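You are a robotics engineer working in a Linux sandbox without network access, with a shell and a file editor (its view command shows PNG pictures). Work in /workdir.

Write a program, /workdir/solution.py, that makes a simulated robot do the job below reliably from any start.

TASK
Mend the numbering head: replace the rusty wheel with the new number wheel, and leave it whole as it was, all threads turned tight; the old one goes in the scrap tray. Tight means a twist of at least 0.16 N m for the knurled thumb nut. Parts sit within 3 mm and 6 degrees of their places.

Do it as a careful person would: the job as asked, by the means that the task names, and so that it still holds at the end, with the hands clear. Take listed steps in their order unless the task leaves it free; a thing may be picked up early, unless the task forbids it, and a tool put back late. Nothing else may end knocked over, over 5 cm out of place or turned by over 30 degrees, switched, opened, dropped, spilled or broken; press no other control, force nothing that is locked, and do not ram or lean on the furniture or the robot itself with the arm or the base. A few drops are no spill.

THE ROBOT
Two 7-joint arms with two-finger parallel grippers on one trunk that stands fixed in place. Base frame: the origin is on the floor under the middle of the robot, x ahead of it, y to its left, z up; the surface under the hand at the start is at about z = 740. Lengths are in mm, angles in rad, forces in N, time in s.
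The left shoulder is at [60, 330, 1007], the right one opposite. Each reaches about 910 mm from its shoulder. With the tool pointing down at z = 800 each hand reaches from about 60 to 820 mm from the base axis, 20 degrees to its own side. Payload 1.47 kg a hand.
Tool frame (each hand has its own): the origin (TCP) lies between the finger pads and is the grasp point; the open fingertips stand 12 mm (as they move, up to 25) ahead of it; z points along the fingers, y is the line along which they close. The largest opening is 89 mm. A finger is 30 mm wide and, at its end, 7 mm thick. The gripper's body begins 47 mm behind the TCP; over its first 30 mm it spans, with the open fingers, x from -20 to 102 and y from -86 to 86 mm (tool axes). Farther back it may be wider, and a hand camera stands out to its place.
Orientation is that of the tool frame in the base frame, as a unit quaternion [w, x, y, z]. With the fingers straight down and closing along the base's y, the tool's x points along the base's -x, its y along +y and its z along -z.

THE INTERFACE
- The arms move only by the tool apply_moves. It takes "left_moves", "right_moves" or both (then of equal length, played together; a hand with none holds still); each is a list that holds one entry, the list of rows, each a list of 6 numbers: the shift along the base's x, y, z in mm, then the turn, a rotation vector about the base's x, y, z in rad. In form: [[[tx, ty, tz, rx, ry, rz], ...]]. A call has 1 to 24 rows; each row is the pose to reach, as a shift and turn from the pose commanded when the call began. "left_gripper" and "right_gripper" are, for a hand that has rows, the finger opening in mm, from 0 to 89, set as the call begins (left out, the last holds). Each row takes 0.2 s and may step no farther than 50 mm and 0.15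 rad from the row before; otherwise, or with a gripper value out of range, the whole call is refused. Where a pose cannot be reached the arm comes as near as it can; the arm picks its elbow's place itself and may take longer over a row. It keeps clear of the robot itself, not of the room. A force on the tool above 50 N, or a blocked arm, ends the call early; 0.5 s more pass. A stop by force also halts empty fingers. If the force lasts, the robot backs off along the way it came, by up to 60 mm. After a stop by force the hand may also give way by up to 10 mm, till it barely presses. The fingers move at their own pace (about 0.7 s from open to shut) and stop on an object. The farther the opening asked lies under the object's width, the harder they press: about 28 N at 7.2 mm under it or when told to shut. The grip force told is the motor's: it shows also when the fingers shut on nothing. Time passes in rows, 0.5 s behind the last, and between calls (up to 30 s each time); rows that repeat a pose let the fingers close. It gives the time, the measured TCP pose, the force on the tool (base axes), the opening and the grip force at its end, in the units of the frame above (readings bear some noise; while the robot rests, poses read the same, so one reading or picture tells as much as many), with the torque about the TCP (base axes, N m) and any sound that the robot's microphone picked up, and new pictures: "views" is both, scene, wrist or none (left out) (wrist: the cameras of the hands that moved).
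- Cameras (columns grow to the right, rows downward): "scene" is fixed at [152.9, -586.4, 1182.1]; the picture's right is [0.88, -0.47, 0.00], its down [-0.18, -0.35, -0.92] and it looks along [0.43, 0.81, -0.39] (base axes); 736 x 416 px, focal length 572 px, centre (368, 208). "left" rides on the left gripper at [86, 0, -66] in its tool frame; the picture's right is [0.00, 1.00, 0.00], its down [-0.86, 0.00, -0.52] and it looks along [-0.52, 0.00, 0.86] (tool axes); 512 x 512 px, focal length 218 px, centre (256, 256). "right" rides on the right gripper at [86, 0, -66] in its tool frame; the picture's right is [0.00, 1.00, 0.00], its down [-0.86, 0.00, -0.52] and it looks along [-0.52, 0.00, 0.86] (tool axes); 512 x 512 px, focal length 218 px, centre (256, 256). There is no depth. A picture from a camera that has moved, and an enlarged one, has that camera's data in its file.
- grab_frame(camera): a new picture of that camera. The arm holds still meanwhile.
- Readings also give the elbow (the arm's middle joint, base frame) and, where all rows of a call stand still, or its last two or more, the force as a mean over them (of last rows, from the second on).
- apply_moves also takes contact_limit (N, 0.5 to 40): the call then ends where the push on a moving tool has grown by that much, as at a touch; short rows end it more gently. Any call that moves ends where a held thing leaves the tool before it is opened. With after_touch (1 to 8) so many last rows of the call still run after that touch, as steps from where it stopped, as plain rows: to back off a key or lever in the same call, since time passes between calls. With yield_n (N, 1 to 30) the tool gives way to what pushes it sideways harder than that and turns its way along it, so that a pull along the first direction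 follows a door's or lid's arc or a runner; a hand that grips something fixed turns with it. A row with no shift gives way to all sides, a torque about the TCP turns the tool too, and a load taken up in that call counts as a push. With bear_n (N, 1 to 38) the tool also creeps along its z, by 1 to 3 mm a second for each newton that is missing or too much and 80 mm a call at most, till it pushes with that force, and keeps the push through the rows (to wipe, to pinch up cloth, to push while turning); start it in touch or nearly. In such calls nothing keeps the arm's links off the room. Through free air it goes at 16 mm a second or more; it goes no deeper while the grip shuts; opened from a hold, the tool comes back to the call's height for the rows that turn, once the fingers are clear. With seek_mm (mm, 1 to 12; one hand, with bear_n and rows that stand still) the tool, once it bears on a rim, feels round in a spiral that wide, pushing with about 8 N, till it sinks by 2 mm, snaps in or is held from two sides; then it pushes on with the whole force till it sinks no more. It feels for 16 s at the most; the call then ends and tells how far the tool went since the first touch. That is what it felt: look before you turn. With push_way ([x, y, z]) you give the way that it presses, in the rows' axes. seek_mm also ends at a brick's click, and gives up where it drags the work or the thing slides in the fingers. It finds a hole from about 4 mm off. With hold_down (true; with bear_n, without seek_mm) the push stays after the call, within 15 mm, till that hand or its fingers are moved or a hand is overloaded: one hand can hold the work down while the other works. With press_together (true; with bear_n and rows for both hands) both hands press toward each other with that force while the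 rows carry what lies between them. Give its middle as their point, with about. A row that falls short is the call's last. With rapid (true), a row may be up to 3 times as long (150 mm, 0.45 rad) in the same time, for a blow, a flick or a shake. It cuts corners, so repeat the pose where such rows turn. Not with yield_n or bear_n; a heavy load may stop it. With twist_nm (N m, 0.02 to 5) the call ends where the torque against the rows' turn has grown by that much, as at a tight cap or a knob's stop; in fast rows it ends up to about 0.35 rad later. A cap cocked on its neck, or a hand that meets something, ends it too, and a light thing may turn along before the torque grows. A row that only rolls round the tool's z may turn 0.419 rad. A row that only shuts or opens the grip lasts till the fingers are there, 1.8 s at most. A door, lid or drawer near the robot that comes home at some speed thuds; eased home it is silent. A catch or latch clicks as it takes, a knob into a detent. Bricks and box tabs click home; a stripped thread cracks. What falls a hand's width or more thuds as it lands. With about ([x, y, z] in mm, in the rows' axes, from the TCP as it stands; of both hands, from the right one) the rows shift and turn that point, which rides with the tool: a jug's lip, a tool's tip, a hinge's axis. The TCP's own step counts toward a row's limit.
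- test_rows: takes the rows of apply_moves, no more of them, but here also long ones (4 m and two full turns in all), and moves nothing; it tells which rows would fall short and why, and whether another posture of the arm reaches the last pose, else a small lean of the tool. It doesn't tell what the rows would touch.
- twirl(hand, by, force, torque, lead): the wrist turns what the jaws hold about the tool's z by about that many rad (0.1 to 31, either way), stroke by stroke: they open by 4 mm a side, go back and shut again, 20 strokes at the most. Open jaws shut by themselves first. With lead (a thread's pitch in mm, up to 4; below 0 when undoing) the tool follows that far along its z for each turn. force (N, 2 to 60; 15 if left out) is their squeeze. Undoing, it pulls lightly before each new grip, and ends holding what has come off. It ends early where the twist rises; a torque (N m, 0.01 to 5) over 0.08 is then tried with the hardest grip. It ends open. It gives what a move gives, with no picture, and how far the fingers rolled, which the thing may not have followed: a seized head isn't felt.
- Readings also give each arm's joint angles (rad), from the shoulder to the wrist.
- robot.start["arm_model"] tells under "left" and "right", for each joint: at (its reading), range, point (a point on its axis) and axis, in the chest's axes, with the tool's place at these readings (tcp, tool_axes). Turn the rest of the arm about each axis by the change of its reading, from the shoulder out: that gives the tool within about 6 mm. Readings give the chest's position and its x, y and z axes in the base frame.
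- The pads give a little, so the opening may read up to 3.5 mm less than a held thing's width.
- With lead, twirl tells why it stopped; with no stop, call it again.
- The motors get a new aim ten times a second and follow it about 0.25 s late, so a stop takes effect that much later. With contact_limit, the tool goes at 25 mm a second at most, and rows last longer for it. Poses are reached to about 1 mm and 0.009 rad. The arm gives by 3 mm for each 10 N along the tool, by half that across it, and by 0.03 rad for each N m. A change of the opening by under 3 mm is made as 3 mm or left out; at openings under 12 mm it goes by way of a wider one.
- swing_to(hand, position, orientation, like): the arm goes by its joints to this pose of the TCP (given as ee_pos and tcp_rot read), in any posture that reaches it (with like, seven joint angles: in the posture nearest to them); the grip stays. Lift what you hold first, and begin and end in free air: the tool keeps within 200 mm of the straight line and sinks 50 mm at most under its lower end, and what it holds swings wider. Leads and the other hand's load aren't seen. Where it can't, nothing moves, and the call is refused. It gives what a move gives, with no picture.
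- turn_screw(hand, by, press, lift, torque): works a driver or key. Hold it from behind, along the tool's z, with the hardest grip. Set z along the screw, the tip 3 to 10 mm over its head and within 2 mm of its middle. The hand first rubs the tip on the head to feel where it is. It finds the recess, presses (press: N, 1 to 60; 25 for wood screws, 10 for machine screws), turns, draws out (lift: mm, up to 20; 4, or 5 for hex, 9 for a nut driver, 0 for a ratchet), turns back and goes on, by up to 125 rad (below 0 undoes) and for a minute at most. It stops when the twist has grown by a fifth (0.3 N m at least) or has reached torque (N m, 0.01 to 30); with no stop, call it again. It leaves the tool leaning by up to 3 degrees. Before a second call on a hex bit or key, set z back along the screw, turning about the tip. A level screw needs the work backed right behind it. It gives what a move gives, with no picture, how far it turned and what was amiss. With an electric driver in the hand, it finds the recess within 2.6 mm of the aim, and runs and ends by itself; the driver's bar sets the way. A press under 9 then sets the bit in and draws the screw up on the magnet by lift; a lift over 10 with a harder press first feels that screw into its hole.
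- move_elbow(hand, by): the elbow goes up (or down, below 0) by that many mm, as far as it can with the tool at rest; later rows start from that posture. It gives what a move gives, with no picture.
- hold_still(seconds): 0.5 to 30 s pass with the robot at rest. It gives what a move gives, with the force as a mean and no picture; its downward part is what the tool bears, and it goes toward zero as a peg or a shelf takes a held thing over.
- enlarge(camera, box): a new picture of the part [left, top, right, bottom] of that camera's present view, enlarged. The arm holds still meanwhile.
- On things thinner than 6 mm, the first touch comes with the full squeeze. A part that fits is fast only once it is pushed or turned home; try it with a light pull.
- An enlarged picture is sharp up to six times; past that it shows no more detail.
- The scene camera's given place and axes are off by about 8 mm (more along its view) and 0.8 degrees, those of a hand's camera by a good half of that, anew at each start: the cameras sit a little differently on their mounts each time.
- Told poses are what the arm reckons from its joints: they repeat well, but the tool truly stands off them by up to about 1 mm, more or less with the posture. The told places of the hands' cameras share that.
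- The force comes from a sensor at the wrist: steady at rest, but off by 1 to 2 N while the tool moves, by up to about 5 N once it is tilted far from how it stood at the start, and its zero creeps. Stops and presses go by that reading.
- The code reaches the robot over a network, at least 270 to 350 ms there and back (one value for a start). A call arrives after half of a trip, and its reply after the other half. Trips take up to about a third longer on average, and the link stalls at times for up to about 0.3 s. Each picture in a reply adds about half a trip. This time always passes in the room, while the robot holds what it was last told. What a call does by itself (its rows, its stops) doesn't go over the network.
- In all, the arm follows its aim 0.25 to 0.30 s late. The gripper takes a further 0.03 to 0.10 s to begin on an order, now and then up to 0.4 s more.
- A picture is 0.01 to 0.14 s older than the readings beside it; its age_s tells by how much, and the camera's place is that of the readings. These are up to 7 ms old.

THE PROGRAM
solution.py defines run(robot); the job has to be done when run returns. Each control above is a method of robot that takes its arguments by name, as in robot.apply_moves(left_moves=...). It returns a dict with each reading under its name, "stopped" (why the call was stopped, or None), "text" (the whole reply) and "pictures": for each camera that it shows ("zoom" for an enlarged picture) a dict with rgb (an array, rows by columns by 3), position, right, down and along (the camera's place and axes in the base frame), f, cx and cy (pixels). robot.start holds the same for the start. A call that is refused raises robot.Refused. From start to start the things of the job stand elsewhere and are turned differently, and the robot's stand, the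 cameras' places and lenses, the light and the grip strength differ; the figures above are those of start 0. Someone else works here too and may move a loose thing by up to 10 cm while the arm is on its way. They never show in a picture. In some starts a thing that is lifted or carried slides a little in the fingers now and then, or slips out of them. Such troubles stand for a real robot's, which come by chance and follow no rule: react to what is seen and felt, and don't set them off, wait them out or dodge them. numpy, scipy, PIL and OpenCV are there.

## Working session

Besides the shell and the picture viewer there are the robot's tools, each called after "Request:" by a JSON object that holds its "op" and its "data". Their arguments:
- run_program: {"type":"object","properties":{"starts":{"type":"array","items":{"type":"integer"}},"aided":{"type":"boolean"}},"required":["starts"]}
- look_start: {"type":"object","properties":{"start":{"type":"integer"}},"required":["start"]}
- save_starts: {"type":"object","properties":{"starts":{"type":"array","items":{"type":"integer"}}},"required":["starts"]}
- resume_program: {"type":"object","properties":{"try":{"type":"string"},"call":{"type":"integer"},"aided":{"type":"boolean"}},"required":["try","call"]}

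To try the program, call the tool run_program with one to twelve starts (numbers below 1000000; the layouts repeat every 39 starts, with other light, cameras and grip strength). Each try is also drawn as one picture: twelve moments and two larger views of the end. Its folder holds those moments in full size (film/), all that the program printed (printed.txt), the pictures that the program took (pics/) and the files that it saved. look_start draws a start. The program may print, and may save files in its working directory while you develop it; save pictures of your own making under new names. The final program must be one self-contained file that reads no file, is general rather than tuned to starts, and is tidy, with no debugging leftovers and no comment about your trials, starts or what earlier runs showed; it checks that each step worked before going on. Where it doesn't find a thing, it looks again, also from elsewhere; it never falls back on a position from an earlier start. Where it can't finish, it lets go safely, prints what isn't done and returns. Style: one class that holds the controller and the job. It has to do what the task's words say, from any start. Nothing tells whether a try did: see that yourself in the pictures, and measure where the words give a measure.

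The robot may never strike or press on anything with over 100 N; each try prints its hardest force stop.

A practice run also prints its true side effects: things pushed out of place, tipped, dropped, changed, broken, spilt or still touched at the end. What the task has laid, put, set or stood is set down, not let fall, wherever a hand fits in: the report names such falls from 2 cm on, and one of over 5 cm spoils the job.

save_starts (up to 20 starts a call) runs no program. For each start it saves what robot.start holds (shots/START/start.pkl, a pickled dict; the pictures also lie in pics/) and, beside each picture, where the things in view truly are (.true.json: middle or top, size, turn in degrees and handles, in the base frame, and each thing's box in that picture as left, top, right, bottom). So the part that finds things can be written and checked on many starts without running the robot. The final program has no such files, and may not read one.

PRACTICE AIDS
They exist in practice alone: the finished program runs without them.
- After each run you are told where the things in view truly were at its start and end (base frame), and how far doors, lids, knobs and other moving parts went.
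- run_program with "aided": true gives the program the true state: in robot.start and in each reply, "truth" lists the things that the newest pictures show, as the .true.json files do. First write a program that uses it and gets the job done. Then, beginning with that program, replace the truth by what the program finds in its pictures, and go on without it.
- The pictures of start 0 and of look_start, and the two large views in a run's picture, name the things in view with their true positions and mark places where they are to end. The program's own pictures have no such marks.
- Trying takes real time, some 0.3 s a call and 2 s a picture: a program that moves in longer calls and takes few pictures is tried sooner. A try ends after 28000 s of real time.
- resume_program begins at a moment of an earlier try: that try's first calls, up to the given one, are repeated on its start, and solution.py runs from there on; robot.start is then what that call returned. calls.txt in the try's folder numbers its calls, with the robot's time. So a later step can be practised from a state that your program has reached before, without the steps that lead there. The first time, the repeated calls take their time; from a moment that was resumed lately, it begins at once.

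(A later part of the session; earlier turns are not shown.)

View /workdir/view/a1.png

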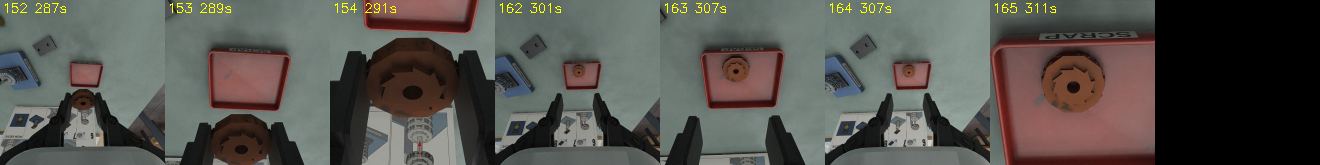

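Request:
{"op": "run_program", "data": {"starts": [195000,195001,195002,195003,195004,195005,195006,195007,195008,195009,195010,195011], "aided": false}}

```text
start 195000: the program ran to its end; ended at 530 s after 272 calls; force stops 0; side effects: none; picture: runs/027_start195000/film.png
truly, at the start (base frame, mm): numbering head stand middle [483.0, 87.0, 796.0], turned -43.0 degrees; number wheel middle [478.0, 81.0, 778.0], turned -43.0 degrees; number wheel middle [478.0, 81.0, 790.0], turned -43.0 degrees; number wheel middle [478.0, 81.0, 802.0], turned -43.0 degrees; new number wheel middle [629.0, -140.0, 746.0], turned 157.0 degrees; number wheel middle [478.0, 81.0, 826.0], turned -43.0 degrees; end plate middle [488.0, 92.0, 836.0], turned -43.0 degrees; knurled thumb nut middle [478.0, 81.0, 849.0], turned -43.0 degrees; rusty wheel middle [478.0, 81.0, 814.0], turned -43.0 degrees; scrap top [618.0, 239.0, 744.0], turned -81.0 degrees; scrap tray middle [618.0, 239.0, 751.0], turned -81.0 degrees
truly, at the end (base frame, mm): numbering head stand middle [483.0, 87.0, 796.0], turned -43.0 degrees; number wheel middle [478.0, 81.0, 778.0], turned -43.0 degrees; number wheel middle [478.0, 81.0, 790.0], turned -43.0 degrees; number wheel middle [478.0, 81.0, 802.0], turned -43.0 degrees; new number wheel middle [478.0, 81.0, 814.0], turned -43.0 degrees; number wheel middle [478.0, 81.0, 826.0], turned -44.0 degrees; end plate middle [489.0, 92.0, 836.0], turned -43.0 degrees; knurled thumb nut middle [478.0, 81.0, 849.0], turned -96.0 degrees; rusty wheel middle [620.0, 239.0, 750.0], turned -98.0 degrees; scrap top [618.0, 239.0, 744.0], turned -81.0 degrees; scrap tray middle [618.0, 239.0, 751.0], turned -81.0 degrees
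The head is mended and its nut is tight; the rusty wheel is in the scrap tray.

start 195001: the program ran to its end; ended at 599 s after 292 calls; force stops 0; side effects: none; picture: runs/027_start195001/film.png
truly, at the start (base frame, mm): numbering head stand middle [594.0, -23.0, 796.0], turned -75.0 degrees; number wheel middle [587.0, -25.0, 778.0], turned -75.0 degrees; number wheel middle [587.0, -25.0, 790.0], turned -75.0 degrees; number wheel middle [587.0, -25.0, 802.0], turned -75.0 degrees; new number wheel middle [546.0, -281.0, 746.0], turned -21.0 degrees; number wheel middle [587.0, -25.0, 826.0], turned -75.0 degrees; end plate middle [601.0, -21.0, 836.0], turned -75.0 degrees; knurled thumb nut middle [587.0, -25.0, 849.0], turned -75.0 degrees; rusty wheel middle [587.0, -25.0, 814.0], turned -75.0 degrees; scrap top [737.0, 205.0, 744.0], turned -102.0 degrees
truly, at the end (base frame, mm): numbering head stand middle [594.0, -23.0, 796.0], turned -75.0 degrees; number wheel middle [587.0, -25.0, 778.0], turned -75.0 degrees; number wheel middle [587.0, -25.0, 790.0], turned -75.0 degrees; number wheel middle [587.0, -25.0, 802.0], turned -75.0 degrees; new number wheel middle [587.0, -25.0, 814.0], turned -75.0 degrees; number wheel middle [587.0, -25.0, 826.0], turned -75.0 degrees; end plate middle [601.0, -22.0, 836.0], turned -75.0 degrees; knurled thumb nut middle [587.0, -25.0, 849.0], turned -98.0 degrees; rusty wheel middle [739.0, 206.0, 750.0], turned -88.0 degrees; scrap top [737.0, 205.0, 744.0], turned -102.0 degrees
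The head is mended and its nut is tight; the rusty wheel is in the scrap tray.

start 195002: the program ran to its end; ended at 551 s after 278 calls; force stops 0; side effects: none; picture: runs/027_start195002/film.png
truly, at the start (base frame, mm): numbering head stand middle [650.0, -163.0, 796.0], turned -132.0 degrees; number wheel middle [644.0, -158.0, 778.0], turned -132.0 degrees; number wheel middle [644.0, -158.0, 790.0], turned -132.0 degrees; number wheel middle [644.0, -158.0, 802.0], turned -132.0 degrees; new number wheel middle [642.0, -334.0, 746.0], turned 40.0 degrees; number wheel middle [644.0, -158.0, 826.0], turned -132.0 degrees; end plate middle [655.0, -168.0, 836.0], turned -132.0 degrees; knurled thumb nut middle [644.0, -158.0, 849.0], turned -132.0 degrees; rusty wheel middle [644.0, -158.0, 814.0], turned -132.0 degrees; scrap top [627.0, 41.0, 744.0], turned -80.0 degrees; scrap tray middle [627.0, 41.0, 751.0], turned -80.0 degrees
truly, at the end (base frame, mm): numbering head stand middle [650.0, -163.0, 796.0], turned -132.0 degrees; number wheel middle [644.0, -158.0, 778.0], turned -132.0 degrees; number wheel middle [644.0, -158.0, 790.0], turned -132.0 degrees; number wheel middle [644.0, -158.0, 802.0], turned -132.0 degrees; new number wheel middle [644.0, -158.0, 814.0], turned -132.0 degrees; number wheel middle [644.0, -157.0, 826.0], turned -132.0 degrees; end plate middle [655.0, -167.0, 836.0], turned -132.0 degrees; knurled thumb nut middle [644.0, -158.0, 849.0], turned -46.0 degrees; rusty wheel middle [628.0, 41.0, 750.0], turned -98.0 degrees; scrap top [627.0, 41.0, 744.0], turned -80.0 degrees
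The head is mended and its nut is tight; the rusty wheel is in the scrap tray.

start 195003: the program ran to its end; ended at 566 s after 286 calls; force stops 0; side effects: none; picture: runs/027_start195003/film.png
truly, at the start (base frame, mm): numbering head stand middle [574.0, -139.0, 796.0], turned -124.0 degrees; number wheel middle [567.0, -135.0, 778.0], turned -124.0 degrees; number wheel middle [567.0, -135.0, 790.0], turned -124.0 degrees; number wheel middle [567.0, -135.0, 802.0], turned -124.0 degrees; new number wheel middle [618.0, -388.0, 746.0], turned -147.0 degrees; number wheel middle [567.0, -135.0, 826.0], turned -124.0 degrees; end plate middle [580.0, -143.0, 836.0], turned -124.0 degrees; knurled thumb nut middle [567.0, -135.0, 849.0], turned -124.0 degrees; rusty wheel middle [567.0, -135.0, 814.0], turned -124.0 degrees; scrap top [635.0, 99.0, 744.0], turned -76.0 degrees; scrap tray middle [635.0, 99.0, 751.0], turned -76.0 degrees
truly, at the end (base frame, mm): numbering head stand middle [574.0, -139.0, 796.0], turned -124.0 degrees; number wheel middle [567.0, -135.0, 778.0], turned -124.0 degrees; number wheel middle [567.0, -135.0, 790.0], turned -124.0 degrees; number wheel middle [567.0, -135.0, 802.0], turned -124.0 degrees; new number wheel middle [568.0, -135.0, 814.0], turned -124.0 degrees; number wheel middle [568.0, -135.0, 826.0], turned -124.0 degrees; end plate middle [580.0, -143.0, 836.0], turned -124.0 degrees; knurled thumb nut middle [567.0, -135.0, 849.0], turned -41.0 degrees; rusty wheel middle [629.0, 96.0, 750.0], turned -93.0 degrees; scrap top [635.0, 99.0, 744.0], turned -76.0 degrees
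The head is mended and its nut is tight; the rusty wheel is in the scrap tray.

start 195004: the program ran to its end; ended at 1109 s after 481 calls; force stops 0; side effects: none; picture: runs/027_start195004/film.png
truly, at the start (base frame, mm): numbering head stand middle [647.0, 1.0, 796.0], turned -122.0 degrees; number wheel middle [640.0, 5.0, 778.0], turned -122.0 degrees; number wheel middle [640.0, 5.0, 790.0], turned -122.0 degrees; number wheel middle [640.0, 5.0, 802.0], turned -122.0 degrees; new number wheel middle [663.0, -140.0, 746.0], turned -168.0 degrees; number wheel middle [640.0, 5.0, 826.0], turned -122.0 degrees; end plate middle [653.0, -3.0, 836.0], turned -122.0 degrees; knurled thumb nut middle [640.0, 5.0, 849.0], turned -122.0 degrees; rusty wheel middle [640.0, 5.0, 814.0], turned -122.0 degrees; scrap top [628.0, 210.0, 744.0], turned -93.0 degrees; scrap tray middle [628.0, 210.0, 751.0], turned -93.0 degrees
truly, at the end (base frame, mm): numbering head stand middle [647.0, 1.0, 796.0], turned -122.0 degrees; number wheel middle [640.0, 5.0, 778.0], turned -122.0 degrees; number wheel middle [640.0, 5.0, 790.0], turned -113.0 degrees; number wheel middle [640.0, 5.0, 802.0], turned -109.0 degrees; new number wheel middle [640.0, 5.0, 814.0], turned -102.0 degrees; number wheel middle [640.0, 5.0, 826.0], turned -109.0 degrees; end plate middle [628.0, -87.0, 755.0], turned -122.0 degrees; knurled thumb nut middle [507.0, 80.0, 748.0], turned -40.0 degrees; rusty wheel middle [630.0, 212.0, 750.0], turned -155.0 degrees; scrap top [628.0, 210.0, 744.0], turned -93.0 degrees
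Stopped: the end plate is hemmed in. Not done: put the head together and tighten the nut.

start 195005: the program ran to its end; ended at 544 s after 273 calls; force stops 0; side effects: none; picture: runs/027_start195005/film.png
truly, at the start (base frame, mm): numbering head stand middle [641.0, -214.0, 796.0], turned -90.0 degrees; number wheel middle [633.0, -214.0, 778.0], turned -90.0 degrees; number wheel middle [633.0, -214.0, 790.0], turned -90.0 degrees; number wheel middle [633.0, -214.0, 802.0], turned -90.0 degrees; new number wheel middle [575.0, 86.0, 746.0], turned -134.0 degrees; number wheel middle [633.0, -214.0, 826.0], turned -90.0 degrees; end plate middle [648.0, -214.0, 836.0], turned -90.0 degrees; knurled thumb nut middle [633.0, -214.0, 849.0], turned -90.0 degrees; rusty wheel middle [633.0, -214.0, 814.0], turned -90.0 degrees; scrap top [668.0, 238.0, 744.0], turned -99.0 degrees; scrap tray middle [668.0, 238.0, 751.0], turned -99.0 degrees
truly, at the end (base frame, mm): numbering head stand middle [641.0, -214.0, 796.0], turned -90.0 degrees; number wheel middle [633.0, -214.0, 778.0], turned -90.0 degrees; number wheel middle [633.0, -214.0, 790.0], turned -90.0 degrees; number wheel middle [633.0, -214.0, 802.0], turned -90.0 degrees; new number wheel middle [633.0, -214.0, 814.0], turned -90.0 degrees; number wheel middle [633.0, -214.0, 826.0], turned -90.0 degrees; end plate middle [649.0, -213.0, 836.0], turned -90.0 degrees; knurled thumb nut middle [633.0, -214.0, 849.0], turned 8.0 degrees; rusty wheel middle [669.0, 238.0, 750.0], turned -124.0 degrees; scrap top [668.0, 238.0, 744.0], turned -99.0 degrees
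The head is mended and its nut is tight; the rusty wheel is in the scrap tray.

start 195006: the program ran to its end; ended at 609 s after 308 calls; force stops 0; side effects: none; picture: runs/027_start195006/film.png
truly, at the start (base frame, mm): numbering head stand middle [523.0, -74.0, 796.0], turned -102.0 degrees; number wheel middle [515.0, -72.0, 778.0], turned -102.0 degrees; number wheel middle [515.0, -72.0, 790.0], turned -102.0 degrees; number wheel middle [515.0, -72.0, 802.0], turned -102.0 degrees; new number wheel middle [649.0, -231.0, 746.0], turned 130.0 degrees; number wheel middle [515.0, -72.0, 826.0], turned -102.0 degrees; end plate middle [530.0, -76.0, 836.0], turned -102.0 degrees; knurled thumb nut middle [515.0, -72.0, 849.0], turned -102.0 degrees; rusty wheel middle [515.0, -72.0, 814.0], turned -102.0 degrees; scrap top [608.0, 156.0, 744.0], turned -85.0 degrees; scrap tray middle [608.0, 156.0, 751.0], turned -85.0 degrees
truly, at the end (base frame, mm): numbering head stand middle [523.0, -74.0, 796.0], turned -102.0 degrees; number wheel middle [515.0, -72.0, 778.0], turned -102.0 degrees; number wheel middle [515.0, -72.0, 790.0], turned -102.0 degrees; number wheel middle [515.0, -72.0, 802.0], turned -102.0 degrees; new number wheel middle [515.0, -72.0, 814.0], turned -102.0 degrees; number wheel middle [515.0, -73.0, 826.0], turned -102.0 degrees; end plate middle [530.0, -75.0, 836.0], turned -102.0 degrees; knurled thumb nut middle [515.0, -72.0, 849.0], turned 91.0 degrees; rusty wheel middle [593.0, 144.0, 750.0], turned -67.0 degrees; scrap top [608.0, 156.0, 744.0], turned -85.0 degrees
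The head is mended and its nut is tight; the rusty wheel is in the scrap tray.

start 195007: the program ran to its end; ended at 567 s after 282 calls; force stops 0; side effects: none; picture: runs/027_start195007/film.png
truly, at the start (base frame, mm): numbering head stand middle [685.0, 60.0, 796.0], turned -69.0 degrees; number wheel middle [677.0, 57.0, 778.0], turned -69.0 degrees; number wheel middle [677.0, 57.0, 790.0], turned -69.0 degrees; number wheel middle [677.0, 57.0, 802.0], turned -69.0 degrees; new number wheel middle [701.0, -168.0, 746.0], turned 129.0 degrees; number wheel middle [677.0, 57.0, 826.0], turned -69.0 degrees; end plate middle [691.0, 62.0, 836.0], turned -69.0 degrees; knurled thumb nut middle [677.0, 57.0, 849.0], turned -69.0 degrees; rusty wheel middle [677.0, 57.0, 814.0], turned -69.0 degrees; scrap top [664.0, 236.0, 744.0], turned -84.0 degrees; scrap tray middle [664.0, 236.0, 751.0], turned -84.0 degrees
truly, at the end (base frame, mm): numbering head stand middle [685.0, 60.0, 796.0], turned -69.0 degrees; number wheel middle [677.0, 57.0, 778.0], turned -69.0 degrees; number wheel middle [677.0, 57.0, 790.0], turned -69.0 degrees; number wheel middle [677.0, 57.0, 802.0], turned -69.0 degrees; new number wheel middle [678.0, 56.0, 814.0], turned -69.0 degrees; number wheel middle [677.0, 56.0, 826.0], turned -69.0 degrees; end plate middle [691.0, 61.0, 836.0], turned -69.0 degrees; knurled thumb nut middle [677.0, 57.0, 849.0], turned -73.0 degrees; rusty wheel middle [665.0, 237.0, 750.0], turned -37.0 degrees; scrap top [664.0, 236.0, 744.0], turned -84.0 degrees
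The head is mended and its nut is tight; the rusty wheel is in the scrap tray.

start 195008: the program ran to its end; ended at 528 s after 264 calls; force stops 0; side effects: none; picture: runs/027_start195008/film.png
truly, at the start (base frame, mm): numbering head stand middle [682.0, -52.0, 796.0], turned -108.0 degrees; number wheel middle [674.0, -50.0, 778.0], turned -108.0 degrees; number wheel middle [674.0, -50.0, 790.0], turned -108.0 degrees; number wheel middle [674.0, -50.0, 802.0], turned -108.0 degrees; new number wheel middle [552.0, -229.0, 746.0], turned -18.0 degrees; number wheel middle [674.0, -50.0, 826.0], turned -108.0 degrees; end plate middle [689.0, -54.0, 836.0], turned -108.0 degrees; knurled thumb nut middle [674.0, -50.0, 849.0], turned -108.0 degrees; rusty wheel middle [674.0, -50.0, 814.0], turned -108.0 degrees; scrap top [615.0, 108.0, 744.0], turned -82.0 degrees; scrap tray middle [615.0, 108.0, 751.0], turned -82.0 degrees
truly, at the end (base frame, mm): numbering head stand middle [682.0, -52.0, 796.0], turned -108.0 degrees; number wheel middle [674.0, -50.0, 778.0], turned -108.0 degrees; number wheel middle [674.0, -50.0, 790.0], turned -108.0 degrees; number wheel middle [674.0, -50.0, 802.0], turned -108.0 degrees; new number wheel middle [674.0, -49.0, 814.0], turned -108.0 degrees; number wheel middle [675.0, -49.0, 826.0], turned -108.0 degrees; end plate middle [689.0, -54.0, 836.0], turned -108.0 degrees; knurled thumb nut middle [674.0, -50.0, 849.0], turned -13.0 degrees; rusty wheel middle [618.0, 108.0, 750.0], turned -62.0 degrees; scrap top [615.0, 108.0, 744.0], turned -82.0 degrees
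The head is mended and its nut is tight; the rusty wheel is in the scrap tray.

start 195009: the program ran to its end; ended at 551 s after 282 calls; force stops 0; side effects: none; picture: runs/027_start195009/film.png
truly, at the start (base frame, mm): numbering head stand middle [563.0, -16.0, 796.0], turned -68.0 degrees; number wheel middle [556.0, -19.0, 778.0], turned -68.0 degrees; number wheel middle [556.0, -19.0, 790.0], turned -68.0 degrees; number wheel middle [556.0, -19.0, 802.0], turned -68.0 degrees; new number wheel middle [589.0, -269.0, 746.0], turned 57.0 degrees; number wheel middle [556.0, -19.0, 826.0], turned -68.0 degrees; end plate middle [570.0, -13.0, 836.0], turned -68.0 degrees; knurled thumb nut middle [556.0, -19.0, 849.0], turned -68.0 degrees; rusty wheel middle [556.0, -19.0, 814.0], turned -68.0 degrees; scrap top [665.0, 154.0, 744.0], turned -98.0 degrees; numbering head leaflet middle [775.0, -190.0, 873.0], turned -92.0 degrees; scrap tray middle [665.0, 154.0, 751.0], turned -98.0 degrees
truly, at the end (base frame, mm): numbering head stand middle [563.0, -16.0, 796.0], turned -68.0 degrees; number wheel middle [555.0, -19.0, 778.0], turned -68.0 degrees; number wheel middle [555.0, -19.0, 790.0], turned -68.0 degrees; number wheel middle [555.0, -19.0, 802.0], turned -68.0 degrees; new number wheel middle [556.0, -19.0, 814.0], turned -69.0 degrees; number wheel middle [555.0, -19.0, 826.0], turned -68.0 degrees; end plate middle [569.0, -14.0, 836.0], turned -68.0 degrees; knurled thumb nut middle [555.0, -19.0, 849.0], turned -49.0 degrees; rusty wheel middle [665.0, 155.0, 750.0], turned -47.0 degrees; scrap top [665.0, 154.0, 744.0], turned -98.0 degrees
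The head is mended and its nut is tight; the rusty wheel is in the scrap tray.

start 195010: the program ran to its end; ended at 701 s after 343 calls; force stops 0; side effects: none; picture: runs/027_start195010/film.png
truly, at the start (base frame, mm): numbering head stand middle [604.0, -83.0, 796.0], turned -70.0 degrees; number wheel middle [597.0, -85.0, 778.0], turned -70.0 degrees; number wheel middle [597.0, -85.0, 790.0], turned -70.0 degrees; number wheel middle [597.0, -85.0, 802.0], turned -70.0 degrees; new number wheel middle [664.0, -209.0, 746.0], turned 61.0 degrees; number wheel middle [597.0, -85.0, 826.0], turned -70.0 degrees; end plate middle [611.0, -80.0, 836.0], turned -70.0 degrees; knurled thumb nut middle [597.0, -85.0, 849.0], turned -70.0 degrees; rusty wheel middle [597.0, -85.0, 814.0], turned -70.0 degrees; scrap top [626.0, 183.0, 744.0], turned -87.0 degrees; scrap tray middle [626.0, 183.0, 751.0], turned -87.0 degrees
truly, at the end (base frame, mm): numbering head stand middle [604.0, -83.0, 796.0], turned -70.0 degrees; number wheel middle [597.0, -85.0, 778.0], turned -70.0 degrees; number wheel middle [597.0, -85.0, 790.0], turned -70.0 degrees; number wheel middle [597.0, -85.0, 802.0], turned -70.0 degrees; new number wheel middle [597.0, -85.0, 814.0], turned -70.0 degrees; number wheel middle [597.0, -85.0, 826.0], turned -70.0 degrees; end plate middle [610.0, -81.0, 836.0], turned -70.0 degrees; knurled thumb nut middle [597.0, -85.0, 849.0], turned -66.0 degrees; rusty wheel middle [630.0, 184.0, 750.0], turned -67.0 degrees
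The head is mended and its nut is tight; the rusty wheel is in the scrap tray.

start 195011: the program ran to its end; ended at 596 s after 312 calls; force stops 0; side effects: none; picture: runs/027_start195011/film.png
truly, at the start (base frame, mm): numbering head stand middle [612.0, 427.0, 796.0], turned 1.0 degrees; number wheel middle [612.0, 419.0, 778.0], turned 1.0 degrees; number wheel middle [612.0, 419.0, 790.0], turned 1.0 degrees; number wheel middle [612.0, 419.0, 802.0], turned 1.0 degrees; new number wheel middle [560.0, 86.0, 746.0], turned 13.0 degrees; number wheel middle [612.0, 419.0, 826.0], turned 1.0 degrees; end plate middle [612.0, 434.0, 836.0], turned 1.0 degrees; knurled thumb nut middle [612.0, 419.0, 849.0], turned 1.0 degrees; rusty wheel middle [612.0, 419.0, 814.0], turned 1.0 degrees; scrap top [549.0, 636.0, 744.0], turned -76.0 degrees; scrap tray middle [549.0, 636.0, 751.0], turned -76.0 degrees
truly, at the end (base frame, mm): numbering head stand middle [612.0, 427.0, 796.0], turned 1.0 degrees; number wheel middle [612.0, 419.0, 778.0], turned 1.0 degrees; number wheel middle [612.0, 419.0, 790.0], turned 1.0 degrees; number wheel middle [612.0, 419.0, 802.0], turned 1.0 degrees; new number wheel middle [613.0, 419.0, 814.0], turned 0.0 degrees; number wheel middle [613.0, 419.0, 826.0], turned 1.0 degrees; end plate middle [612.0, 434.0, 836.0], turned -179.0 degrees; knurled thumb nut middle [612.0, 419.0, 849.0], turned -51.0 degrees; rusty wheel middle [546.0, 637.0, 750.0], turned 57.0 degrees; scrap top [549.0, 636.0, 744.0], turned -76.0 degrees; scrap tray middle [549.0, 636.0, 751.0], turned -76.0 degrees
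The head is mended and its nut is tight; the rusty wheel is in the scrap tray.
```

```bash
cd /workdir && ls && ls tries 2>/dev/null | tail -30; wc -l src/*.py solution.py
```

```text
data
final_a.py
pics
runs
shots
solution.py
src
src_v1
src_v2
start0
tools
view
  1612 src/core.py
    71 src/dev.py
    38 src/exp1.py
    22 src/exp2.py
  1101 src/job.py
   502 src/see.py
  1612 solution.py
  4958 total
```

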